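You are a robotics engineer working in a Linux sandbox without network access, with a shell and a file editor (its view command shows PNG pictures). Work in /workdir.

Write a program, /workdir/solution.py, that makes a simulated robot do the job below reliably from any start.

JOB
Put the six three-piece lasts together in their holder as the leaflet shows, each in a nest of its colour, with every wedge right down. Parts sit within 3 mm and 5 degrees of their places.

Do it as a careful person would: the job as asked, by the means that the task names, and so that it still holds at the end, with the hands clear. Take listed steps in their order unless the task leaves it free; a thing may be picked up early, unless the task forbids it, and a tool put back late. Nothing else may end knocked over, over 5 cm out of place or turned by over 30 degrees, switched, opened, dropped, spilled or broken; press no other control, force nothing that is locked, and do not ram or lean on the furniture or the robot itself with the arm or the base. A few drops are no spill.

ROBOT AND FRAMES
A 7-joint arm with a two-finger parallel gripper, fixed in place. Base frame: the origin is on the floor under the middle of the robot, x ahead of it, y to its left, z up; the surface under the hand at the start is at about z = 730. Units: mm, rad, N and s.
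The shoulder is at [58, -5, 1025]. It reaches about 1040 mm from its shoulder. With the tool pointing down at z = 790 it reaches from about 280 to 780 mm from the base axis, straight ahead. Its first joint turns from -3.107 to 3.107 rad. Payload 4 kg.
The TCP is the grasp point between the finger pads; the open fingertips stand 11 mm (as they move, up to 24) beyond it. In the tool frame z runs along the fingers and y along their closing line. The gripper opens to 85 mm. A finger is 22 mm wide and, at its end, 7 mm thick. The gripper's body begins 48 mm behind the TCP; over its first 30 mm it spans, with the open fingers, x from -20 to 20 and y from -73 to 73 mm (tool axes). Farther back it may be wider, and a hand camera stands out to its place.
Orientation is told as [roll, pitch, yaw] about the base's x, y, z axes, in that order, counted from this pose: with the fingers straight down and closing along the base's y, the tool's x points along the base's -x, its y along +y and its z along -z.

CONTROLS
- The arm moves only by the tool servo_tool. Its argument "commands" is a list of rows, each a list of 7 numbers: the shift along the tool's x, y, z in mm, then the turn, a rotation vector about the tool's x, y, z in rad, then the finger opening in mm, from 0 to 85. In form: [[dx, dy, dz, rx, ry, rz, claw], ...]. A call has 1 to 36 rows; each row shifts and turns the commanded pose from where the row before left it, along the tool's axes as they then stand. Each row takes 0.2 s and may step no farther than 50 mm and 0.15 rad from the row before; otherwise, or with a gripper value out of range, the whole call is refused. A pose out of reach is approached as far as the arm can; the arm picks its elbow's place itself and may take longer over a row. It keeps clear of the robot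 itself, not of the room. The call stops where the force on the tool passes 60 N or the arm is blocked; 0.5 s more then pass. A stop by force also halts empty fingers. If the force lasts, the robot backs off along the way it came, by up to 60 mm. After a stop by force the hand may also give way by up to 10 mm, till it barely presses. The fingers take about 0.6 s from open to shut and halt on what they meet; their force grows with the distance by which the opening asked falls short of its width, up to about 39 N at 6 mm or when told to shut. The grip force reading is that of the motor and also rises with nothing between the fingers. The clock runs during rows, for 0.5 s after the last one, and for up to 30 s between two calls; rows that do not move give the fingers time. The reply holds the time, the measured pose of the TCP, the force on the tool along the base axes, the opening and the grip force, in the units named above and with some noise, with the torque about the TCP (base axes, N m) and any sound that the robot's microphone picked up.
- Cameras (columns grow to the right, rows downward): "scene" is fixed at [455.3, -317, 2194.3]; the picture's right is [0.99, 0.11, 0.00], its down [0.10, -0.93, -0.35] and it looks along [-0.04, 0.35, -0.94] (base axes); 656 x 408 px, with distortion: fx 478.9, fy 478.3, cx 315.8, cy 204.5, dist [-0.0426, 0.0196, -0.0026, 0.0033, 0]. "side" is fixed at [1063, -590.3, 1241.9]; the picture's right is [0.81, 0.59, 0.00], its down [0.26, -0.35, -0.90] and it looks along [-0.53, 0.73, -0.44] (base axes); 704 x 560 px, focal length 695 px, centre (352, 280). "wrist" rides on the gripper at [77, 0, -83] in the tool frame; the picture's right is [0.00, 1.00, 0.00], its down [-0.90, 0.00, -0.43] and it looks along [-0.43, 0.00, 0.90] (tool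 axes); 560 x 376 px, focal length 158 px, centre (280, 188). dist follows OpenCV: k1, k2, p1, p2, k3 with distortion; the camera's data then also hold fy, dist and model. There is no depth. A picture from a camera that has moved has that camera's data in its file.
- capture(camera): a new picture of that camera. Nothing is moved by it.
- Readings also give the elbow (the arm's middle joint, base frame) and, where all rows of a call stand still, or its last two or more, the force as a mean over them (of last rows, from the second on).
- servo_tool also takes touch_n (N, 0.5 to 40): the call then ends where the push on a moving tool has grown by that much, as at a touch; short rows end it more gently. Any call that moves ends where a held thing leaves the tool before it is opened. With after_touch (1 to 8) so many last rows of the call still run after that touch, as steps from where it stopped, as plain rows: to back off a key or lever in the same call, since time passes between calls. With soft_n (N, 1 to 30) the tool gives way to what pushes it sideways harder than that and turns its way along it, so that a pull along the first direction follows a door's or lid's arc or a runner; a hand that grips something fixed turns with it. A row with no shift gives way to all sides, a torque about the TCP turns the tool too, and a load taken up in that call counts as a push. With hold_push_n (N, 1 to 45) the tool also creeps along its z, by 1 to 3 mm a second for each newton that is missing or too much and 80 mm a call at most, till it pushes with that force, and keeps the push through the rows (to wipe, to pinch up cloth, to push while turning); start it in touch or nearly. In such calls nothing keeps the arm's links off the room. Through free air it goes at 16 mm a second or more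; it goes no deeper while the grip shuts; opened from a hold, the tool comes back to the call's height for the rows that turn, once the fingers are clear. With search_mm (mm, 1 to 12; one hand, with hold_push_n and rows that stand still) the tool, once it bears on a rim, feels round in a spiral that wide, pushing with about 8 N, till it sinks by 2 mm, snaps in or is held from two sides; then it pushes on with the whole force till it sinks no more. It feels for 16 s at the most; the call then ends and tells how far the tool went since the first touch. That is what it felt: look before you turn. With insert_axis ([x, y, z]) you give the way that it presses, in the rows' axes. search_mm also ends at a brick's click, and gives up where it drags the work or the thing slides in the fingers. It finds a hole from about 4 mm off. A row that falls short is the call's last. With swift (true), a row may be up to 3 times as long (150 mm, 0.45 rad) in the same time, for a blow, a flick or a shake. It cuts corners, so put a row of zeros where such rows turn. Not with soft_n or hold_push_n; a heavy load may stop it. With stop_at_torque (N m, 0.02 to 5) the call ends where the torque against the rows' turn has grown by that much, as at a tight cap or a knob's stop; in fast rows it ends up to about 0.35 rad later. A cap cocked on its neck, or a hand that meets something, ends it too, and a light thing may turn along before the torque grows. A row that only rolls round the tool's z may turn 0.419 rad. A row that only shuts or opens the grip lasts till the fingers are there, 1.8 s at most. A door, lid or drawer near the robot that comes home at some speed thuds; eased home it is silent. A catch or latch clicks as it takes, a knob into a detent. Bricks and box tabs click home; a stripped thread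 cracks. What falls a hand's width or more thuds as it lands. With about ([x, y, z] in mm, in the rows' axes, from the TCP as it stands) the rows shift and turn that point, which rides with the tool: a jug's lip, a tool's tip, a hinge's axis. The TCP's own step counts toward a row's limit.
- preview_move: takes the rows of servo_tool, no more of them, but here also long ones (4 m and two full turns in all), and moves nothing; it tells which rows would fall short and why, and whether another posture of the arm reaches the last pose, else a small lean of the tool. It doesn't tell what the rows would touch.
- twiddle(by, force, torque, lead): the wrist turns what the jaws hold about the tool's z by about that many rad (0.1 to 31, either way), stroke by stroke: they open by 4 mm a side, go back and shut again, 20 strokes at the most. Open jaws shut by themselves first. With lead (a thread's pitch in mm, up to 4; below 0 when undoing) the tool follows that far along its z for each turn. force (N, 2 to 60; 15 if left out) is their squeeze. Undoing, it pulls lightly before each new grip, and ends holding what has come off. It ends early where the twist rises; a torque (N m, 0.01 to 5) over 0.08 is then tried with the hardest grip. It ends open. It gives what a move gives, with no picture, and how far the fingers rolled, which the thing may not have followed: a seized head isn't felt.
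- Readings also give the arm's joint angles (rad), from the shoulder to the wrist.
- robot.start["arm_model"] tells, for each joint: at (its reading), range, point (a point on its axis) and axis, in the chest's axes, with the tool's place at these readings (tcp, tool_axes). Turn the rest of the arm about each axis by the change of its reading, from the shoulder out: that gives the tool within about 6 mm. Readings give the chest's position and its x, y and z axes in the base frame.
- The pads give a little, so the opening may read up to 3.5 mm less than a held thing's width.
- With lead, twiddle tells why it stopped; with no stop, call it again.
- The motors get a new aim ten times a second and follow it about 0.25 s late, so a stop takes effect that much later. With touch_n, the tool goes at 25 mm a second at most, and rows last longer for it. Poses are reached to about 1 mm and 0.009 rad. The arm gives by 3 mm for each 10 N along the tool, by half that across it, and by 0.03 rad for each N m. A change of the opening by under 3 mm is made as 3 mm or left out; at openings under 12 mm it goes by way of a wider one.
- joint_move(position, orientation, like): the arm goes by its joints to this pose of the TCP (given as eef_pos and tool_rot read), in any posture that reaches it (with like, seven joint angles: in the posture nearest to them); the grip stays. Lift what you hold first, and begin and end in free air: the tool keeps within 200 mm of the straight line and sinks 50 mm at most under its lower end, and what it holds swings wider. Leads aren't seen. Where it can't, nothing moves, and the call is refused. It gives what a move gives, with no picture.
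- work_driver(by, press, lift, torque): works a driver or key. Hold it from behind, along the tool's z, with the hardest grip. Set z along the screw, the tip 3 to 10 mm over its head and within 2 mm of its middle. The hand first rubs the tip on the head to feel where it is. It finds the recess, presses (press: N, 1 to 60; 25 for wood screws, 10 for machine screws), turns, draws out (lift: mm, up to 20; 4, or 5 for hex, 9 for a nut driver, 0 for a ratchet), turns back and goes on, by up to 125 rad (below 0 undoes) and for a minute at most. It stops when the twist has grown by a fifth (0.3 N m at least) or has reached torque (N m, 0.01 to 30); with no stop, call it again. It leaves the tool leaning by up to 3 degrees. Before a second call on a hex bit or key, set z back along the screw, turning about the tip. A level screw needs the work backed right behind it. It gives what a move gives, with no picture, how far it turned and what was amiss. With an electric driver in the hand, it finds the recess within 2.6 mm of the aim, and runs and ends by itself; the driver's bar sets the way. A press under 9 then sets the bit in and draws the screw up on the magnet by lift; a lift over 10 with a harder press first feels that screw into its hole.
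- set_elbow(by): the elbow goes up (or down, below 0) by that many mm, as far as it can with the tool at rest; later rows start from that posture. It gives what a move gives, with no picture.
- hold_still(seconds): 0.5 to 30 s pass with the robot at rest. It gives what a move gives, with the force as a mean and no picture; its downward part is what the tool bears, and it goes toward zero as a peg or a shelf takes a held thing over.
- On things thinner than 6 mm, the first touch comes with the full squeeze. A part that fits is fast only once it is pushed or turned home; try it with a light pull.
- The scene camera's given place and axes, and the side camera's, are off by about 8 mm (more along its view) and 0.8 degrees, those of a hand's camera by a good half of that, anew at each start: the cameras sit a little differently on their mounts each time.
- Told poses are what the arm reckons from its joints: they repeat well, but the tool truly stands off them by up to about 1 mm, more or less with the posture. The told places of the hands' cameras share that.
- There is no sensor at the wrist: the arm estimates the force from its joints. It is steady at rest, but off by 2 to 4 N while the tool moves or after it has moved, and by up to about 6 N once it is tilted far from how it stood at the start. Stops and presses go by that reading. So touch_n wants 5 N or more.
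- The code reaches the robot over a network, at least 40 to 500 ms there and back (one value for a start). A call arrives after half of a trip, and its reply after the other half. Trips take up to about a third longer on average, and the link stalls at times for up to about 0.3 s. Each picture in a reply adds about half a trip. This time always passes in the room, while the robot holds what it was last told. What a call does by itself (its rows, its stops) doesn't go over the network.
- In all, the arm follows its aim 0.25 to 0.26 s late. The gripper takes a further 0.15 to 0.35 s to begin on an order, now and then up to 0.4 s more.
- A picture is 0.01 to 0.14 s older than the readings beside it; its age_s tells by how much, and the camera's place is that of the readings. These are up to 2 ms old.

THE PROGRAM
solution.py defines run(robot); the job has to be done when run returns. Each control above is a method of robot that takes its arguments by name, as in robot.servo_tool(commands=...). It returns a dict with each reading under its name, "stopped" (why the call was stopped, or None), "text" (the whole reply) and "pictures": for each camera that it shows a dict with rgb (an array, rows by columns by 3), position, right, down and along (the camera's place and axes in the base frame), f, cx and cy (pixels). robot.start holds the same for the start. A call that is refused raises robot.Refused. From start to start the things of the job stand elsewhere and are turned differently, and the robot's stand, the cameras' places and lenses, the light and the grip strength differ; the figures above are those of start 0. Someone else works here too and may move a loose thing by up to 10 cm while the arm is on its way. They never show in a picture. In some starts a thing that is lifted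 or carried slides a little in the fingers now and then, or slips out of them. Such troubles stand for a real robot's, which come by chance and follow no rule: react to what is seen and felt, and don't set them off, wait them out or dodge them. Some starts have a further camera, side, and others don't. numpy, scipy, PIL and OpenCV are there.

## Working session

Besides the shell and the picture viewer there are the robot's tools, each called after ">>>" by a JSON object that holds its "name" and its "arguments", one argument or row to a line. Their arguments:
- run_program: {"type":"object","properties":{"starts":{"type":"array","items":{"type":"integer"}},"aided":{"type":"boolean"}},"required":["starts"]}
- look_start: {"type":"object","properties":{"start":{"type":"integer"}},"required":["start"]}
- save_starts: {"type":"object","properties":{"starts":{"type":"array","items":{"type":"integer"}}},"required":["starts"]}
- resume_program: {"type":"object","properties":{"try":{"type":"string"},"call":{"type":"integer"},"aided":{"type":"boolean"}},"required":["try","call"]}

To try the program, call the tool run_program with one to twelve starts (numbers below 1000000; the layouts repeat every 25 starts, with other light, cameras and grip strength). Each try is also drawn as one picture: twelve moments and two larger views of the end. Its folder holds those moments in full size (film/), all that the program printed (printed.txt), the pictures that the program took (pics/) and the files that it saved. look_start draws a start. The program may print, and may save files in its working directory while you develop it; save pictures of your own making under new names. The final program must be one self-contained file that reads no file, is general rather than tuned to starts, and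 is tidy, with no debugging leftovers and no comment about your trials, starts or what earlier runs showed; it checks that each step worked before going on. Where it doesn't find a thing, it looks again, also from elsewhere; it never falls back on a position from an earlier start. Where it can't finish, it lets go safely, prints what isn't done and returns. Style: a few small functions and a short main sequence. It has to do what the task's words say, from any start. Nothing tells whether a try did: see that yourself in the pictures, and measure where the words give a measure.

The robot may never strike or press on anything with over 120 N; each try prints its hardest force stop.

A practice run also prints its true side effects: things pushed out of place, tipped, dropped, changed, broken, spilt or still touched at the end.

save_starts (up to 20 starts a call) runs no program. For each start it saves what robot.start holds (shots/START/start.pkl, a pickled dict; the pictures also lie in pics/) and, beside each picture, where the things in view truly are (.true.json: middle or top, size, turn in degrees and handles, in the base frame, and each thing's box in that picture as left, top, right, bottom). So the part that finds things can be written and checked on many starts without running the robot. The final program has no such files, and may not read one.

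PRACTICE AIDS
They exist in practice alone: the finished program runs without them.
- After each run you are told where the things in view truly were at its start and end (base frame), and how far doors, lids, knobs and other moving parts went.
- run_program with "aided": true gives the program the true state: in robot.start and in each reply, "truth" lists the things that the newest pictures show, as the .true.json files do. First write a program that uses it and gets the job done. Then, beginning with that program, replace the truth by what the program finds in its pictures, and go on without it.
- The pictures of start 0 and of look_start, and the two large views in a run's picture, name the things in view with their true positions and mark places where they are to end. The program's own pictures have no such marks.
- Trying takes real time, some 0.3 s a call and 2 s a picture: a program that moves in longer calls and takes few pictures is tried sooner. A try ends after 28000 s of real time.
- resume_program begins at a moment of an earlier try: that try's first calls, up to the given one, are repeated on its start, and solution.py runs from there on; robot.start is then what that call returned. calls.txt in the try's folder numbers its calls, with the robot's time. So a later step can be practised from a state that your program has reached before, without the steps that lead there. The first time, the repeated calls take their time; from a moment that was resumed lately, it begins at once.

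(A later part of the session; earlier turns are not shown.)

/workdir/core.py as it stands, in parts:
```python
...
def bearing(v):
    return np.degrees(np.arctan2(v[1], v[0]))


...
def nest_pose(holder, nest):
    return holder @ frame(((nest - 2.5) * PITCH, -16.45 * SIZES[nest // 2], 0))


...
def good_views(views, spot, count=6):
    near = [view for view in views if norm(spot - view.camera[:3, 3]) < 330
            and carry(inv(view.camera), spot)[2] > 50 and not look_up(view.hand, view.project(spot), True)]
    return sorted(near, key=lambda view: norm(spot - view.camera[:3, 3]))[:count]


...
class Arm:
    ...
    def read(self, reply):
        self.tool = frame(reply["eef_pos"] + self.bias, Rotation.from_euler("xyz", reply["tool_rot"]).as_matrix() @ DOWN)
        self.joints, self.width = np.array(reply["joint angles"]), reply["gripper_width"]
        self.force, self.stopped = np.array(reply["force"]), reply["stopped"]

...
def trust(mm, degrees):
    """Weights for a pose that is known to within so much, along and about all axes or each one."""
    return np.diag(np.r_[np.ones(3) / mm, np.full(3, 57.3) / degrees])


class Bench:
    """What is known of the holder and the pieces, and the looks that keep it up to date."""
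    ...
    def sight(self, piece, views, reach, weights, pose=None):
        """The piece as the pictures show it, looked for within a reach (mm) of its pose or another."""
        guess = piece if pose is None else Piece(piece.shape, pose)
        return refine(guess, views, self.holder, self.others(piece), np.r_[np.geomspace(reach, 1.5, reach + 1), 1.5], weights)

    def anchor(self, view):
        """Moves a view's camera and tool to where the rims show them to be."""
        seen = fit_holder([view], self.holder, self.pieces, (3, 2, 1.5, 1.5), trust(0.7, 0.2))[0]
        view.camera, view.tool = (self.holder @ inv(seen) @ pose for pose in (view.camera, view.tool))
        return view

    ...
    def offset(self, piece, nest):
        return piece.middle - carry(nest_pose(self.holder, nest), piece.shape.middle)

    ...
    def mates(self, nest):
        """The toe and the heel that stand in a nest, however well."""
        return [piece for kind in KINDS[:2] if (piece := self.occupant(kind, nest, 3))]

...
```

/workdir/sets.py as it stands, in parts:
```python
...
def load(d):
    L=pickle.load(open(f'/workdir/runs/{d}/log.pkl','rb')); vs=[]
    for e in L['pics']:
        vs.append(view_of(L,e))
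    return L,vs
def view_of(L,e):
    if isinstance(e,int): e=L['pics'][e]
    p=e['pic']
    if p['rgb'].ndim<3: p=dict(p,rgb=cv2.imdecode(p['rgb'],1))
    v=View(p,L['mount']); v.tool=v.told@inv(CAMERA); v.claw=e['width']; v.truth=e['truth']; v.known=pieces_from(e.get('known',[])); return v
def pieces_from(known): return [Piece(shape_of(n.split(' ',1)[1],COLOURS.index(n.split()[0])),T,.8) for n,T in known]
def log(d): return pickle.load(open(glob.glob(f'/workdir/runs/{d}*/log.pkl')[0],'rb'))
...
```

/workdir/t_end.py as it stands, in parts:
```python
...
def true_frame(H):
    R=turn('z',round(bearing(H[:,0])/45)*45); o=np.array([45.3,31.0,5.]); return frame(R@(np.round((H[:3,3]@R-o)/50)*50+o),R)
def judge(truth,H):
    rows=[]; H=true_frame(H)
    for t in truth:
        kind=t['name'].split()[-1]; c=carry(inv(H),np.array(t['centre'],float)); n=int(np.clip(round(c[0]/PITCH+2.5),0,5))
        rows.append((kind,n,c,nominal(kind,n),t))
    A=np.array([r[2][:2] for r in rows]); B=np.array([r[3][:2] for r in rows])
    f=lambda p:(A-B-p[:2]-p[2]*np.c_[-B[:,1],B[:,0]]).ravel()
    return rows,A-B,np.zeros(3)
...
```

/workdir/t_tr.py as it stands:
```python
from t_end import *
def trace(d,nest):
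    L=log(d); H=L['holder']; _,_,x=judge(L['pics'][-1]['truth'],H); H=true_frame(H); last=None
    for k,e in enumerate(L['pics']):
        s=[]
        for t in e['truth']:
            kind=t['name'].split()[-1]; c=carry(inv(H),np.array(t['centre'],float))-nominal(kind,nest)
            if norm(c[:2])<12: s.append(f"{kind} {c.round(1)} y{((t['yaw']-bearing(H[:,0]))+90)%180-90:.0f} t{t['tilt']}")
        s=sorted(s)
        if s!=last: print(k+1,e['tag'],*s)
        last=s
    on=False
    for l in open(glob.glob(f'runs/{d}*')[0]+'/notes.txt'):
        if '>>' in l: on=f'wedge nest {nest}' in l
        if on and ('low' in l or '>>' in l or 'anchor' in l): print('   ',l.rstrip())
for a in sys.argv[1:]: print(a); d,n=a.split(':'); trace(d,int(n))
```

View /workdir/v/a.png

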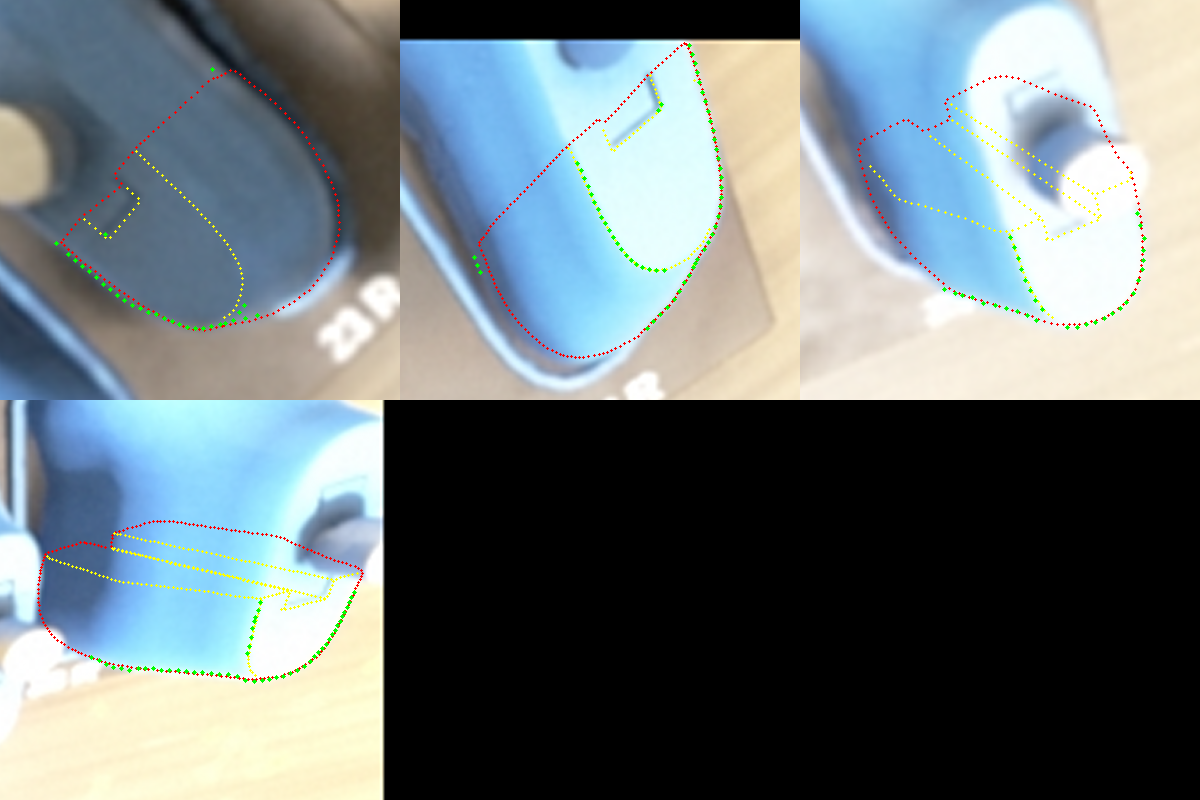

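```bash
cd /workdir && export OMP_NUM_THREADS=1 OPENBLAS_NUM_THREADS=1 && cat > t_rev2.py <<'E'
from t_end import *
V={'old':(None,trust(3,3)),'a':(1,trust((3,3,.5),(.5,.5,3))),'b':(1,trust((3,3,.3),(.2,.2,5))),'c':(1,trust((3,3,1),(1,1,5))),'d':(1,trust((3,3,.1),(.1,.1,5))),'e':(1,trust((3,3,1),(.2,.2,5)))}
rows=[]
for d in sorted(sum([glob.glob(f'runs/{p}*') for p in sys.argv[1:]],[])):
    if 'All six' not in open(d+'/printed.txt').read(): continue
    L=pickle.load(open(d+'/log.pkl','rb')); H=L['holder']; T=true_frame(H); n=len(L['pics']); tr={}
    b=Bench(None); b.holder=H; b.pieces=pieces_from(L['known']); vs=[b.anchor(view_of(L,k)) for k in range(n-10,n)]
    for v in vs:
        for r in judge(v.truth,H)[0]: tr[r[:2]]=(*(r[2]-r[3])[:2],(r[4]['yaw']-bearing(T[:,0])+90)%180-90,r[4]['tilt'])
    for nest in range(6):
        for p in b.mates(nest):
            if (p.shape.kind,nest) not in tr: continue
            g=good_views(vs,p.middle); o={}
            for k,(lev,w) in V.items():
                q=b.sight(p,g,4,w,nest_pose(H,nest) if lev else None); o[k]=(*(b.offset(q,nest)@H[:3,:3])[:2],bearing((inv(H)@q.pose)[:,0]),q.match)
            rows.append((d[5:],p.shape.kind,nest,np.array(tr[p.shape.kind,nest]),o))
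pickle.dump(rows,open('rev.pkl','wb'))
for kind in KINDS[:2]:
    R=[r for r in rows if r[1]==kind]; t=np.array([r[3] for r in R])
    for k in V:
        e=np.array([r[4][k] for r in R]); d=e[:,:3]-t[:,:3]; print(kind,k,'mean',d.mean(0),'std',d.std(0),'max',np.abs(d-d.mean(0)).max(0),'match',np.percentile(e[:,3],[0,50]),'slope',np.array([np.polyfit(t[:,i],e[:,i],1)[0] for i in range(3)]))
for r in rows:
    if r[3][3]>=2 or abs(r[3][2])>=3: print(r[:3],r[3],*[np.array(r[4][k][:3]) for k in 'abe'])
E
timeout 570 python3 t_rev2.py 021 023 026 027 030
```

```text
toe old mean [0.19 0.53 0.13] std [0.62 0.36 0.9 ] max [1.45 1.23 4.61] match [0.61 0.77] slope [0.46 0.85 0.88]
toe a mean [ 0.19  0.47 -0.07] std [0.6  0.34 0.62] max [1.44 0.98 2.13] match [0.6  0.77] slope [0.46 0.84 0.8 ]
toe b mean [ 0.2   0.41 -0.18] std [0.59 0.33 0.67] max [1.88 0.88 2.44] match [0.59 0.76] slope [0.48 0.82 0.85]
toe c mean [0.18 0.5  0.06] std [0.62 0.35 0.7 ] max [1.39 1.13 3.14] match [0.6  0.77] slope [0.44 0.84 0.82]
toe d mean [ 0.2   0.24 -0.27] std [0.58 0.39 0.74] max [2.27 0.97 2.23] match [0.58 0.73] slope [0.5  0.8  0.86]
toe e mean [ 0.18  0.47 -0.11] std [0.63 0.33 0.7 ] max [1.69 0.95 2.7 ] match [0.6  0.77] slope [0.44 0.83 0.84]
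heel old mean [ 0.52 -0.08  0.18] std [0.74 0.38 0.84] max [2.99 1.07 2.63] match [0.56 0.74] slope [0.88 0.91 0.82]
heel a mean [ 0.28 -0.09  0.23] std [0.49 0.37 0.71] max [1.51 0.95 2.63] match [0.55 0.73] slope [0.81 0.88 0.65]
heel b mean [ 0.22 -0.07  0.37] std [0.48 0.37 0.83] max [1.38 0.98 3.78] match [0.53 0.72] slope [0.82 0.88 0.8 ]
heel c mean [ 0.39 -0.09  0.25] std [0.53 0.37 0.85] max [1.66 0.99 3.7 ] match [0.55 0.73] slope [0.82 0.89 0.76]
heel d mean [ 0.19 -0.04  0.39] std [0.5  0.38 0.89] max [1.33 1.18 3.57] match [0.5  0.69] slope [0.83 0.9  0.79]
heel e mean [ 0.23 -0.1   0.35] std [0.49 0.38 0.84] max [1.45 0.94 4.02] match [0.55 0.73] slope [0.81 0.85 0.77]
('021_start31', 'heel', 2) [-1.19 -3.39 -1.    3.  ] [-0.81 -3.22  0.04] [-0.78 -3.16  0.17] [-0.82 -2.96  0.48]
('023_start35', 'heel', 2) [ 0.22 -2.89  1.    2.  ] [ 0.46 -3.32  1.09] [ 0.41 -3.32  1.52] [ 0.41 -3.3   1.55]
('023_start48', 'heel', 4) [ 1.   -0.44  3.    0.  ] [ 1.89 -0.56  3.25] [ 1.78 -0.55  3.67] [ 1.88 -0.61  3.46]
('030_start70', 'heel', 0) [-0.15 -1.55 -5.    0.  ] [-0.5  -1.35 -2.62] [-0.54 -1.28 -3.08] [-0.6  -1.31 -3.1 ]
```

```bash
cd /workdir && export OMP_NUM_THREADS=1 OPENBLAS_NUM_THREADS=1 && python3 t_tr.py 030_start71:5 030_start68:5 030_start67:5 | cut -c1-170; grep -A7 stray runs/030_start71/notes.txt | grep -v seek | cut -c1-200; tail -2 runs/030_start70/calls.txt
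```

```text
030_start71:5
1 find_holder
56 carry_to toe [ 0.1  0.2 86.6] y0 t2
57 carry_to toe [-0.6 -0.5 21.6] y1 t1
58 confirm toe [-1.3  0.2  0.6] y1 t0
107 carry_to heel [-0.3  1.2 87.6] y0 t1 toe [-1.3  0.2  0.6] y1 t0
108 carry_to heel [-0.3  1.2 22.6] y0 t1 toe [-1.3  0.2  0.6] y1 t0
109 confirm heel [-0.3  1.2  0.6] y0 t0 toe [-1.3  0.2  0.6] y1 t0
159 take heel [0.4 1.9 0.6] y0 t0 toe [-1.3  0.2  0.6] y1 t0
171 take heel [0.4 1.9 0.6] y0 t0 toe [-0.6  0.9  0.6] y1 t0
177 carry_to heel [0.4 1.9 0.6] y0 t0 toe [-0.6  0.9  0.6] y1 t0 wedge [ 0.4  1.5 87.8] y1 t1
178 carry_to heel [0.4 1.9 0.6] y0 t0 toe [-0.6  0.9  0.6] y1 t0 wedge [-0.3  0.8 73.8] y0 t1
179 look_at heel [0.4 0.5 0.6] y1 t0 toe [-1.3  3.   1.6] y0 t2 wedge [-0.3  2.3  0.8] y0 t1
192 confirm heel [-0.3 -1.6  0.6] y-1 t0 toe [0.1 0.2 0.6] y-1 t0 wedge [-0.3 -0.6  0.8] y-1 t1
194 confirm heel [-0.3 -1.6  0.6] y-1 t0 toe [-0.6  0.9  0.6] y0 t0 wedge [-0.3 -0.6  0.8] y0 t1
    174|1020 >> blue wedge nest 5 [461.5 196.8 768.3] lean 5.14 5.01 [720.5 219.2] up 1.00 1.00 c 0.49
    178|1035 anchor [-0.3 -0.0 0.3] 0.04
    178|1040 low 42.70 [-0.3 0.6 42.4] [0.2 1.8] 0.22 False [-1.9 -0.4 0.0]
    178|1042 low 34.37 [-0.3 0.7 37.2] [0.2 1.9] 0.22 False [-2.7 -1.7 2.8]
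    178|1043 low 26.37 [0.2 1.3 34.0] [0.8 2.2] 0.16 False [-3.5 -1.4 7.4]
    178|1045 low 18.37 [0.5 1.8 26.9] [0.8 2.2] 0.16 False [-1.9 -0.2 8.3]
    178|1046 low 10.37 [0.5 2.3 18.9] [0.5 2.2] 0.27 False [-1.1 0.2 7.3]
    178|1048 low 2.37 [0.3 2.6 11.6] [0.3 2.1] 0.38 False [-1.5 -1.5 7.8]
    178|1049 low -4.00 [0.1 1.8 5.2] [0.2 1.0] 0.27 False [-3.2 -0.1 9.8]
    178|1050 low -8.00 [0.1 1.5 0.2] [0.4 1.2] 0.27 False [-3.2 -0.1 9.0]
    178|1051 low -12.00 [0.0 1.8 -2.8] [0.4 1.7] 0.27 False [-3.8 -0.7 10.5]
    178|1053 low -16.00 [-0.1 2.0 -2.8] [0.4 1.8] 0.16 False [-5.2 -1.1 14.7]
    178|1054 low -3.33 [0.0 0.3 -2.9] [0.0 0.8] 0.27 False [-0.5 1.1 0.6]
030_start68:5
1 find_holder
44 carry_to toe [-0.4 -0.3 87.6] y-1 t0
45 carry_to toe [-0.4 -0.3 22.6] y-1 t0
46 confirm toe [-0.4 -0.3  0.6] y-1 t0
134 carry_to heel [-0.1  1.4 87.6] y0 t1 toe [-0.4 -0.3  0.6] y-1 t0
135 carry_to heel [-0.1  1.4 22.6] y0 t1 toe [-0.4 -0.3  0.6] y-1 t0
136 confirm heel [-0.1 -0.   0.6] y0 t0 toe [-0.4 -0.3  0.6] y-1 t0
167 take heel [-0.1 -0.   0.6] y0 t0 toe [0.3 0.4 0.6] y-1 t0
169 carry_to heel [-0.1 -0.   0.6] y0 t0 toe [0.3 0.4 0.6] y-1 t0 wedge [-0.8  0.3 88.8] y1 t1
170 carry_to heel [-0.1 -0.   0.6] y0 t0 toe [0.3 0.4 0.6] y-1 t0 wedge [ 0.6  0.3 74.8] y1 t1
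171 look_at heel [-0.8  0.7  0.6] y1 t0 toe [-1.8  1.1  0.6] y0 t0 wedge [-1.5  1.   0.8] y0 t0
    166|960 >> blue wedge nest 5 [531.3 196.9 768.6] lean 14.57 15.01 [790.4 219.2] up 1.00 1.00 c 0.50
    170|975 anchor [0.1 0.3 0.2] 0.10
    170|981 low 42.70 [0.2 1.0 43.3] [0.6 1.3] 0.38 False [-0.8 1.7 -1.2]
    170|982 low 35.35 [0.3 0.9 34.6] [0.7 1.2] 0.31 False [0.8 2.6 -0.4]
    170|983 low 27.35 [0.4 1.2 31.8] [0.3 1.1] 0.21 False [0.8 2.4 1.6]
    170|985 low 19.35 [0.4 2.3 28.3] [0.5 1.8] 0.51 False [-0.2 2.5 8.4]
    170|986 low 11.35 [0.5 2.2 20.8] [0.7 1.1] 0.41 False [-2.4 2.4 11.1]
    170|987 low 3.35 [1.0 2.7 10.7] [1.0 1.5] 0.41 False [-2.3 1.8 8.2]
    170|989 low -4.00 [1.1 2.4 5.0] [0.9 0.8] 0.50 False [-1.6 4.1 8.2]
    170|990 low -8.00 [1.2 2.4 1.8] [0.8 0.9] 0.39 False [-1.9 2.7 9.7]
    170|991 low -12.00 [1.3 2.4 -1.2] [0.8 0.8] 0.39 False [-3.0 1.8 12.0]
    170|992 low -16.00 [1.5 2.7 -1.2] [0.9 1.1] 0.51 False [-4.9 1.0 16.3]
    170|993 low -1.73 [1.1 0.0 -1.5] [1.1 0.5] 0.27 False [0.2 1.8 2.9]
    180|1027 stray yellow right toe 3 [-1.5 2.1 -0.6] True
030_start67:5
1 find_holder
108 carry_to toe [-0.2  0.5 90.6] y-1 t1
109 look_at
119 carry_to toe [-0.9 -0.2 88.6] y-1 t1
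120 look_at toe [-1.6  0.5  0.6] y0 t0
240 carry_to heel [ 0.1  0.8 88.6] y0 t1 toe [-1.6  0.5  0.6] y0 t0
241 carry_to heel [-0.6  1.5 23.6] y0 t1 toe [-1.6  0.5  0.6] y0 t0
242 confirm heel [-0.6  0.1  0.6] y1 t0 toe [-1.6  0.5  0.6] y0 t0
292 take heel [0.1 0.8 0.6] y0 t0 toe [-0.9  1.2  0.6] y0 t0
323 take heel [0.8 1.5 0.6] y0 t0 toe [-0.9  1.2  0.6] y0 t0
343 confirm heel [-1.3 -0.6  0.6] y-2 t0 toe [ 0.5 -0.2  0.6] y-2 t0
    287|1334 >> blue wedge nest 5 [424.5 182.6 767.2] lean 0.68 0.03 [719.7 77.5] up 1.00 1.00 c 0.48
    291|1354 anchor [0.2 -0.2 0.4] 0.05
    291|1359 low 42.70 [-0.4 0.2 42.5] [-0.6 0.4] 0.16 False [-1.4 -0.2 -0.2]
    291|1360 low 34.45 [-0.1 0.4 34.1] [-0.3 0.6] 0.16 False [-0.3 0.3 -0.9]
    291|1361 low 26.45 [-0.1 0.9 26.7] [-0.1 0.8] 0.16 False [-1.3 -1.1 1.2]
    291|1362 low 18.45 [-0.1 0.7 23.2] [0.1 0.1] 0.16 False [-0.3 0.7 8.2]
    291|1363 low 10.45 [0.0 1.8 15.7] [-0.2 1.4] 0.18 False [-1.5 0.4 5.8]
    291|1364 low 2.45 [0.9 0.9 6.5] [0.7 -0.2] 0.13 False [1.2 -0.2 5.1]
    291|1365 low -4.00 [1.0 0.2 1.1] [0.2 -0.5] 0.12 False [-0.4 -2.2 6.1]
    291|1366 low -8.00 [1.0 1.0 -2.5] [-0.0 0.7] 0.09 False [-0.7 -1.7 6.7]
    291|1367 low -12.00 [1.4 1.3 -2.5] [0.2 0.7] 0.20 False [-0.3 -1.2 11.7]
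    291|1368 low -2.95 [-0.1 -0.1 -2.4] [-0.1 0.4] 0.10 False [-1.2 -1.9 1.2]
188|1089 stray blue left toe 4 [0.2 2.3 -1.1] True
188|1089 >> blue left toe nest 4 [691.1 306.1 774.3] lean 0.57 0.03 [661.7 277.9] up 1.00 1.00 c 3.60
189|1102 pre 0.57 [-0.0 0.1 0.0] 0.03 False
189|1109 grip 53.50 53.16 [-1.0 -1.0 0.4]
189|1111 low 0 [-0.4 0.3 -0.4] [-0.4 1.2] 0.16 False [-1.2 0.1 -1.2]
190|1114 conf 0.62 [-0.2 1.8 -0.0] 0.25
190|1114 stray blue right toe 5 [-0.5 3.8 -0.3] True
190|1114 >> blue right toe nest 5 [749.4 249.9 775.1] lean 7.29 5.01 [720.5 219.2] up 1.00 1.00 c 7.77
191|1117 pre 0.58 [-0.1 0.2 -0.0] 0.07 False
191|1124 grip 54.20 55.03 [-2.4 -1.1 -0.7]
191|1126 low 0 [0.4 -0.0 -0.8] [0.4 0.9] 0.41 False [-1.5 0.2 1.2]
192|1129 conf 0.67 [0.4 1.3 -0.0] 0.23
192|1129 stray blue heel 5 [2.2 0.2 -1.4] True
192|1129 >> blue heel nest 5 [702.6 198.1 780.4] lean 1.78 0.03 [720.5 219.2] up 1.00 1.00 c 1.33
193|1132 pre 0.53 [-1.7 0.5 0.6] 0.20 False
193|1139 grip 43.80 43.39 [-0.1 -0.2 1.7]
193|1141 low 0 [-0.2 0.3 -0.4] [-0.2 -0.2] 0.15 False [-0.5 -0.7 0.1]
194|1144 conf 0.67 [0.4 0.2 -0.1] 0.57
666 1013.9 s capture
667 1022.8 s servo_tool
```

```bash
cd /workdir && ls && wc -l src/*.py && cat src/00_head.py src/05_dev.py src/10_shapes.py src/20_holder.py
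```

```text
__pycache__
ba.py
build.py
cols.pkl
core.py
crops.py
dev.py
dev2.py
e1.py
e10.py
e11.py
e12.py
e13.py
e14.py
e15.py
e16.py
e2.py
e3.py
e4.py
e5.py
e6.py
e7.py
e8.py
e9.py
ed.py
exp.py
fit_heel.py
fit_heel2.py
fit_rim.py
fit_toe.py
fit_toe2.py
fit_wedge.py
fitshape.py
geo.py
he0.npy
he0full.npy
heel.pkl
heel2.pkl
mont.py
o1.py
o1.txt
o2.py
o2.txt
o3.py
pics
pix.pkl
rev.pkl
rim.pkl
rough.pkl
runs
sets.py
shots
solution.py
src
src_016
src_018
src_022
src_023
src_027
start0
stats.py
t1.py
t2.py
t_a.py
t_area.py
t_cal.py
t_case.py
t_conf.py
t_drop.py
t_end.py
t_f2.py
t_find.py
t_grips.py
t_holder.py
t_light.py
t_low.py
t_ov.py
t_pix.py
t_pix2.py
t_pix3.py
t_plan.py
t_replay.py
t_rev.py
t_rev2.py
t_s.py
t_seat.py
t_tr.py
t_v.py
t_w.py
t_w2.py
t_yaw.py
toe.pkl
toe2.pkl
v
variant.json
w.pkl
xc.py
xw.py
xw1.py
   80 src/00_head.py
    8 src/05_dev.py
  182 src/10_shapes.py
   65 src/20_holder.py
  165 src/30_view.py
  158 src/35_find.py
  183 src/40_arm.py
  219 src/50_grasp.py
  184 src/60_bench.py
  182 src/70_hands.py
   75 src/80_main.py
 1501 total
"""Puts six three-piece lasts together in their holder: the toes, then the heels, then the wedges.

Poses are 4x4 matrices in the base frame, in mm. The three pieces of a last share one frame:
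its origin lies on the sole under the wedge, y points to the toe and z up.
"""
from collections import Counter
from contextlib import suppress
from dataclasses import dataclass
from functools import cache, cached_property, partial
from itertools import islice, product

import cv2
import numpy as np
from numpy.linalg import inv, norm
from scipy import ndimage
from scipy.interpolate import CubicSpline
from scipy.spatial import ConvexHull, cKDTree
from scipy.spatial.transform import Rotation

GREEN, YELLOW, BLUE = range(3)
COLOURS = ("green", "yellow", "blue")
UP = np.array([0.0, 0.0, 1.0])


class Trouble(Exception):
    """A step did not work out."""


# ---------------------------------------------------------------- poses

def unit(v):
    return v / (norm(v, axis=-1, keepdims=True) + 1e-12)


def cross(a, b):
    """Like numpy's, but much quicker on small arrays."""
    return a[..., [1, 2, 0]] * b[..., [2, 0, 1]] - a[..., [2, 0, 1]] * b[..., [1, 2, 0]]


def turn(axes, degrees):
    return Rotation.from_euler(axes, degrees, degrees=True).as_matrix()


def frame(place=(0, 0, 0), axes=np.eye(3)):
    pose = np.eye(4)
    pose[:3, :3], pose[:3, 3] = axes, place
    return pose


def carry(pose, points):
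    return points @ pose[:3, :3].T + pose[:3, 3]


def nudge(step, about=np.zeros(3)):
    """The motion that turns by the rotation vector step[3:] about a point and shifts by step[:3]."""
    axes = Rotation.from_rotvec(step[3:]).as_matrix()
    return frame(about + step[:3] - axes @ about, axes)


def swing(start, goal):
    """The rotation vector of the shortest turn from one direction to another."""
    axis = cross(start, goal)
    return unit(axis) * np.arctan2(norm(axis), start @ goal)


def raised(pose, height):
    return frame(UP * height) @ pose


def degrees_between(a, b):
    return np.degrees(Rotation.from_matrix(a[:3, :3].T @ b[:3, :3]).magnitude())


def bearing(v):
    return np.degrees(np.arctan2(v[1], v[0]))


def corners(low, high):
    return np.array(list(product(*zip(low, high))), float)


STAMP = lambda: ''
def NOTE(*a):
    def f(x):
        if isinstance(x, (list, tuple)): return '(' + ' '.join(map(f, x)) + ')'
        if isinstance(x, np.ndarray): return '[' + ' '.join('%.1f' % v for v in x.ravel()) + ']'
        return '%.2f' % x if isinstance(x, (float, np.floating)) else str(x)[:60]
    print(STAMP(), *map(f, a), file=open('notes.txt', 'a'))
# ---------------------------------------------------------------- the pieces

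SIZES = (0.874, 0.932, 1.0)
HEIGHT, GAP, TAPER = 58.7, 7.9, 0.049  # the cut faces lie at y = +-(GAP + TAPER * z)
GROOVE, TONGUE, KNOB = (4.9, 5.75), (4.45, 5.0), (7.0, 5.0, 14.5)
STATIONS = np.array([0, 0.18, 0.38, 0.57, 0.76, 0.92, 1, 0.92, 0.76, 0.57, 0.38, 0.18, 0])
# Level by level, for the largest size: z, the length from the cut face, and x at the stations along it.
RIGHT_TOE = np.array([
    (0, 73.6, 17.2, 20.4, 25.3, 24.9, 18.1, 7.5, -5.5, -18.4, -27.0, -28.6, -25.3, -21.3, -17.2),
    (2, 74.7, 18.8, 21.6, 26.4, 26.6, 18.3, 7.7, -5.4, -19.4, -27.6, -29.1, -25.9, -21.7, -18.7),
    (5, 74.8, 19.8, 22.6, 27.3, 27.1, 19.4, 8.4, -6.3, -20.8, -27.6, -29.4, -26.2, -21.8, -19.8),
    (10, 75.5, 20.2, 23.2, 27.8, 27.3, 19.2, 8.2, -7.1, -21.8, -26.4, -29.1, -26.2, -21.5, -20.3),
    (16, 72.2, 20.3, 23.2, 27.1, 26.6, 19.4, 8.4, -6.7, -20.2, -25.4, -27.6, -25.3, -21.3, -20.3),
    (23, 62.0, 20.9, 22.8, 25.3, 25.0, 19.9, 8.7, -5.5, -17.0, -22.4, -24.6, -23.7, -21.3, -20.9),
    (31.4, 43.7, 21.6, 21.9, 22.3, 22.1, 18.5, 8.6, -3.7, -12.8, -18.1, -20.4, -21.3, -21.6, -21.6),
    (37, 36.1, 19.4, 18.2, 18.0, 18.0, 15.6, 7.7, -2.7, -11.0, -15.6, -17.9, -18.8, -19.4, -19.4),
    (43, 28.7, 17.0, 14.7, 14.4, 14.0, 12.5, 6.8, -1.8, -9.3, -13.1, -15.1, -16.4, -16.9, -17.0),
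    (50, 24.1, 14.3, 13.3, 13.4, 11.4, 9.9, 5.9, -0.8, -7.4, -10.7, -12.8, -14.1, -14.5, -14.3),
    (56, 20.8, 13.0, 12.7, 12.5, 10.1, 8.4, 5.5, -0.1, -6.3, -9.2, -11.1, -12.4, -12.9, -13.0),
    (58.7, 19.0, 11.2, 11.0, 10.6, 9.8, 8.2, 5.4, 0.1, -5.5, -8.3, -9.9, -10.7, -11.1, -11.2)])
HALF_HEEL = np.array([
    (0, 41.1, 17.0, 18.4, 18.4, 17.1, 14.0, 8.2), (2, 41.8, 18.7, 19.6, 19.8, 18.6, 15.4, 9.1),
    (5, 42.9, 19.8, 20.7, 20.9, 19.5, 16.5, 10.9), (12, 43.7, 20.2, 21.2, 21.5, 20.3, 17.1, 11.4),
    (21, 43.2, 20.6, 21.6, 21.6, 20.3, 17.2, 11.3), (31.4, 40.5, 21.7, 21.7, 21.3, 20.1, 17.2, 11.1),
    (40, 37.2, 18.2, 18.6, 18.2, 17.1, 14.8, 9.7), (50, 33.7, 14.4, 15.0, 14.7, 13.8, 12.0, 7.9),
    (56, 31.5, 13.0, 13.1, 12.8, 12.1, 10.6, 7.4), (58.7, 29.7, 11.2, 11.0, 10.8, 10.3, 9.1, 6.2)])


def subdivide(counts):
    """Cuts segments into pieces: for each piece, its segment and where along it its middle lies."""
    which = np.repeat(np.arange(len(counts)), counts)
    first = np.repeat(np.cumsum(counts) - counts, counts)
    return which, (np.arange(len(which)) - first + 0.5) / counts[which]


def loft(rings, cap):
    """Corners and triangles of the solid through rings that run anticlockwise, from the lowest up."""
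    levels, count = np.shape(rings)[:2]
    faces = [face[::-1] for face in cap] + [np.add(face, (levels - 1) * count) for face in cap]
    for level, j in product(range(levels - 1), range(count)):
        a, b = level * count + j, level * count + (j + 1) % count
        c, d = a + count, b + count
        faces += [(a, b, d), (a, d, c)] if j < count // 2 else [(a, b, c), (b, d, c)]
    return np.reshape(rings, (-1, 3)), np.array(faces)


def grooved_piece(table, size):
    """A toe, or a heel turned round: a stack of outlines that begin and end at the groove."""
    half, depth = GROOVE
    smooth = CubicSpline(np.arange(13), np.eye(13))(np.linspace(0, 12, 25))
    rings = []
    for z, length, *xs in table * size:
        x = np.r_[half, half, smooth @ xs, -half, -half]
        y = np.r_[depth, 0, smooth @ STATIONS * length, 0, depth] + GAP * size + TAPER * z
        rings.append(np.c_[x, y, np.full(29, z)])
    cap = [(0, j, j + 1) for j in range(1, 14)] + [(0, 14, 28)] + [(28, j, j + 1) for j in range(14, 27)]
    return loft(rings, cap)


def wedge_body(size):
    top, (half, depth) = 58.0 * size, TONGUE
    levels = [(0, 17.1, 3, 0.01), (2.79, 19.9, 3, 0.01), (2.8, 19.9, 3, 2.5), (9, 20.4, half, depth),
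              (30.6 * size, 21.75, half, depth), (top - 2.8, 12.5, half, depth), (top, 11.2, half, depth)]
    rings = []
    for z, width, x, out in levels:
        y = GAP * size + TAPER * z
        side = np.array([(x, -y - out), (x, -y), (width * size, -y), (width * size, y), (x, y), (x, y + out)])
        rings.append(np.c_[np.r_[side, -side], np.full(12, z)])
    cap = [(2, 3, 4), (2, 4, 1), (4, 5, 6), (4, 6, 7), (1, 4, 7)]
    return loft(rings, cap + [np.add(face, 6) % 12 for face in cap])


def wedge_knob(size):
    radius, *heights = KNOB
    circle = turn("z", np.arange(16)[:, None] * 22.5)[:, :, 0] * radius
    return loft([circle + UP * (58.0 * size + z) for z in heights], [(0, j, j + 1) for j in range(1, 15)])


def first_hit(rays, triangles):
    """How many of its lengths each ray from the origin runs till it enters the solid."""
    normals = cross(triangles[:, 1] - triangles[:, 0], triangles[:, 2] - triangles[:, 0])
    offsets = (normals * triangles[:, 0]).sum(1)
    triangles, normals, offsets = (a[offsets < 0] for a in (triangles, normals, offsets))
    sides = cross(triangles, triangles[:, [1, 2, 0]])
    within = (rays @ sides[:, 0].T <= 0) & (rays @ sides[:, 1].T <= 0) & (rays @ sides[:, 2].T <= 0)
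    return np.where(within, offsets / np.minimum(rays @ normals.T, -1e-12), np.inf).min(1)


class Shape:
    """The mesh of a left toe, right toe, heel or wedge of one colour, and what follows from it."""

    def __init__(self, name, colour):
        self.name, self.colour, self.kind = f"{COLOURS[colour]} {name}", colour, name.split()[-1]
        size = SIZES[colour]
        if name == "wedge":
            points, faces = wedge_body(size)
        elif name == "heel":
            points, faces = grooved_piece(np.c_[HALF_HEEL, 0 * HALF_HEEL[:, 0], -HALF_HEEL[:, :1:-1]], size)
            points = points * [-1, -1, 1]
        else:
            points, faces = grooved_piece(RIGHT_TOE if name == "right toe" else
                                          np.c_[RIGHT_TOE[:, :2], -RIGHT_TOE[:, :1:-1]], size)
        self.painted = len(points)  # the points after these belong to the steel knob
        volumes = np.linalg.det(points[faces]) / 6
        self.volume = volumes.sum()
        self.middle = volumes @ points[faces].sum(1) / 4 / self.volume
        if name == "wedge":
            knob, knob_faces = wedge_knob(size)
            points, faces = np.r_[points, knob], np.r_[faces, knob_faces + len(points)]
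        self.points, self.faces, triangles = points, faces, points[faces]
        spans = cross(triangles[:, 1] - triangles[:, 0], triangles[:, 2] - triangles[:, 0])
        self.normals = unit(spans)
        owner = {(face[i - 1], face[i]): k for k, face in enumerate(faces.tolist()) for i in range(3)}
        edges = np.array([(a, b, k, owner[b, a]) for (a, b), k in owner.items() if a < b])
        self.edges, self.edge_faces = edges[:, :2], edges[:, 2:]
        self.sharp = np.prod(self.normals[self.edge_faces], 1).sum(1) < 0.7
        areas = norm(spans, axis=1) / 2
        which = np.searchsorted(np.cumsum(areas), np.arange(5, areas.sum(), 10))
        blend = np.random.default_rng(0).dirichlet(np.ones(3), len(which))
        self.skin, self.skin_normals = np.einsum("ij,ijk->ik", blend, triangles[which]), self.normals[which]
        hull = ConvexHull(points)
        self.outer = points[hull.vertices]
        facets = points[hull.simplices]
        planes = hull.equations[np.argsort(-norm(cross(facets[:, 1] - facets[:, 0], facets[:, 2] - facets[:, 0]), axis=1))]
        self.planes = planes[np.unique(np.round(planes[:, :3] * 5), True, axis=0)[1]]  # of the hull's main facets
        feet = self.middle - planes[:, :3] * (planes @ np.r_[self.middle, 1])[:, None]
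        downs = planes[(feet @ planes[:, :3].T + planes[:, 3]).max(1) < 0.2, :3]
        self.sides = downs[~np.tril(downs @ downs.T > 0.94, -1).any(1)]  # the directions in which it can lie down

    def resting(self, down):
        """The pose in which it lies on the origin with a direction of its own pointing down."""
        axes = nudge(np.r_[0, 0, 0, swing(unit(down + 1e-6), -UP)])[:3, :3]
        return frame(-axes @ self.middle * [1, 1, 0] - UP * (self.outer @ axes[2]).min(), axes)

    def contour(self, local, f):
        """The visible outline and creases, with the piece at that pose in a camera's frame: points on
        them, their normals in the picture, whether the background lies beyond, and each one's length."""
        points = carry(local, self.points)
        front = ((self.normals @ local[:3, :3].T * points[self.faces[:, 0]]).sum(1) < 0)[self.edge_faces]
        drawn = np.flatnonzero((front[:, 0] != front[:, 1]) | (self.sharp & front[:, 0]))
        start, end = points[self.edges[drawn].T]
        run = (end[:, :2] / end[:, 2:] - start[:, :2] / start[:, 2:]) * f
        counts = np.ceil(norm(run, axis=1) / 3 + 1e-9).astype(int)
        which, share = subdivide(counts)
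        spots = start[which] + (end - start)[which] * share[:, None]
        normals = (unit(run)[:, ::-1] * np.where(front[drawn, :1], [-1, 1], [1, -1]))[which]
        rays, aside = spots / spots[:, 2:], np.c_[normals, 0 * share] / f
        near, far = np.split(first_hit(np.r_[rays + 0.02 * aside, rays + 2.5 * aside], points[self.faces]), 2)
        keep = (near > spots[:, 2] - 1) & (np.isinf(near) == np.isinf(far))
        outline = np.isinf(near) & (self.edges[drawn[which], 0] < self.painted)
        return spots[keep], normals[keep], outline[keep], (norm(run, axis=1) / counts)[which][keep]


shape_of = cache(Shape)
NAMES = ("left toe", "right toe", "heel", "wedge")
KINDS = ("toe", "heel", "wedge")  # in the leaflet's order
ABOUT_FACE = frame(axes=turn("z", 180))  # a wedge is the same either way round


def shape_for(kind, nest):
    """Nests 0, 2 and 4 are for left feet."""
    return shape_of(NAMES[nest % 2] if kind == "toe" else kind, nest // 2)


FULL_SET = Counter(shape_for(*place) for place in product(KINDS, range(6)))


@dataclass(eq=False)
class Piece:
    shape: Shape
    pose: np.ndarray
    match: float = 0.0  # the share of its outline that was found in the pictures

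    @property
    def middle(self):
        return carry(self.pose, self.shape.middle)

    @property
    def outer(self):
        return carry(self.pose, self.shape.outer)



# ---------------------------------------------------------------- the holder
# Its frame lies in the middle of the plate's top, with x along the row and y toward the toes.

HOLDER_Z, PITCH, RIM_Z, RIM_RADIUS = 755.0, 83.15, 2.3, 2.3
RIM = np.array([  # the middle line of the largest right nest's rim
    (0, -70.8), (6.6, -70.5), (12.3, -67.3), (17.2, -62.4), (21.3, -53.8), (23.5, -42.8), (28.1, 0.5),
    (31.2, 31.8), (29, 37.3), (24.5, 46.3), (16.4, 56.9), (9.5, 63.5), (4.8, 67.1), (-1.2, 69),
    (-6.4, 69.6), (-12.1, 69.4), (-17.3, 67.8), (-22.1, 64.6), (-25.8, 59.6), (-28.7, 53), (-30.2, 45.4),
    (-31.3, 31.8), (-28.1, 0.5), (-23.5, -42.8), (-21.3, -53.8), (-17.2, -62.4), (-12.3, -67.3), (-6.6, -70.5)])


@cache
def rim_line(nest):
    """Points and tangents along a rim, in the holder's frame. Nests 0, 2 and 4 are for left feet."""
    size = SIZES[nest // 2]
    outward = unit(np.roll(RIM, -1, 0) - np.roll(RIM, 1, 0))[:, ::-1] * [1, -1]
    line = (RIM * size + outward * 2.75 * (1 - size)) * [1 if nest % 2 else -1, 1]
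    line = np.c_[line + [(nest - 2.5) * PITCH, 0], np.full(len(line), RIM_Z)]
    steps = np.roll(line, -1, 0) - line
    which, share = subdivide(np.maximum(1, norm(steps, axis=1) // 4).astype(int))
    return line[which] + steps[which] * share[:, None], unit(steps)[which]


@cache
def rim_points(colour):
    return cKDTree(np.vstack([rim_line(nest)[0] for nest in (2 * colour, 2 * colour + 1)]))


def nest_pose(holder, nest):
    return holder @ frame(((nest - 2.5) * PITCH, -16.45 * SIZES[nest // 2], 0))


SLABS = np.array([  # low and high corners of the bench, the board, its lip and the plate
    ((-900, -600, -60), (900, 600, -25)), ((-441, -263, -60), (443, 123, -16)),
    ((-441, 109, -60), (443, 123, -4)), ((-258, -88, -60), (258, 88, 0))])


def floor_z(points, margin=0):
    """The height of what lies under points or within a margin of them, all in the holder's frame."""
    flat = points[..., None, :2]
    within = ((flat > SLABS[:, 0, :2] - margin) & (flat < SLABS[:, 1, :2] + margin)).all(-1)
    return np.where(within, SLABS[:, 1, 2], -60).max(-1)


def spot_holder(view):
    """The rough pose at which the coloured rims match a picture best, and how well they do."""
    cell, low = 4.0, np.array([-400.0, -1100.0])
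    x, y = np.meshgrid(np.arange(400) * cell + low[0], np.arange(550) * cell + low[1])
    pixels = view.project(np.dstack([x, y, np.full_like(x, HOLDER_Z)])).astype("f4")
    lines = cv2.morphologyEx(tints_of(view.rgb), cv2.MORPH_TOPHAT, np.ones((5, 5), "u1"))
    lines = cv2.remap(np.minimum(lines, 0.3), pixels, None, cv2.INTER_LINEAR)
    lines = cv2.GaussianBlur(lines, (0, 0), 1.0) - cv2.GaussianBlur(lines, (0, 0), 4.0)
    best = (0.0, None)
    for angle in range(0, 360, 3):
        stencil = np.zeros((135, 135, 3), "f4")
        for nest in range(6):
            i, j = np.round(rim_line(nest)[0] @ turn("z", angle)[:2].T / cell + 67).astype(int).T
            stencil[j, i, nest // 2] = 1
        match = cv2.matchTemplate(lines, stencil, cv2.TM_CCORR) / stencil.sum()
        _, score, _, at = cv2.minMaxLoc(match)
        if score > best[0]:
            best = (score, frame((*(low + (np.array(at) + 67) * cell), HOLDER_Z), turn("z", angle)))
    return best
```

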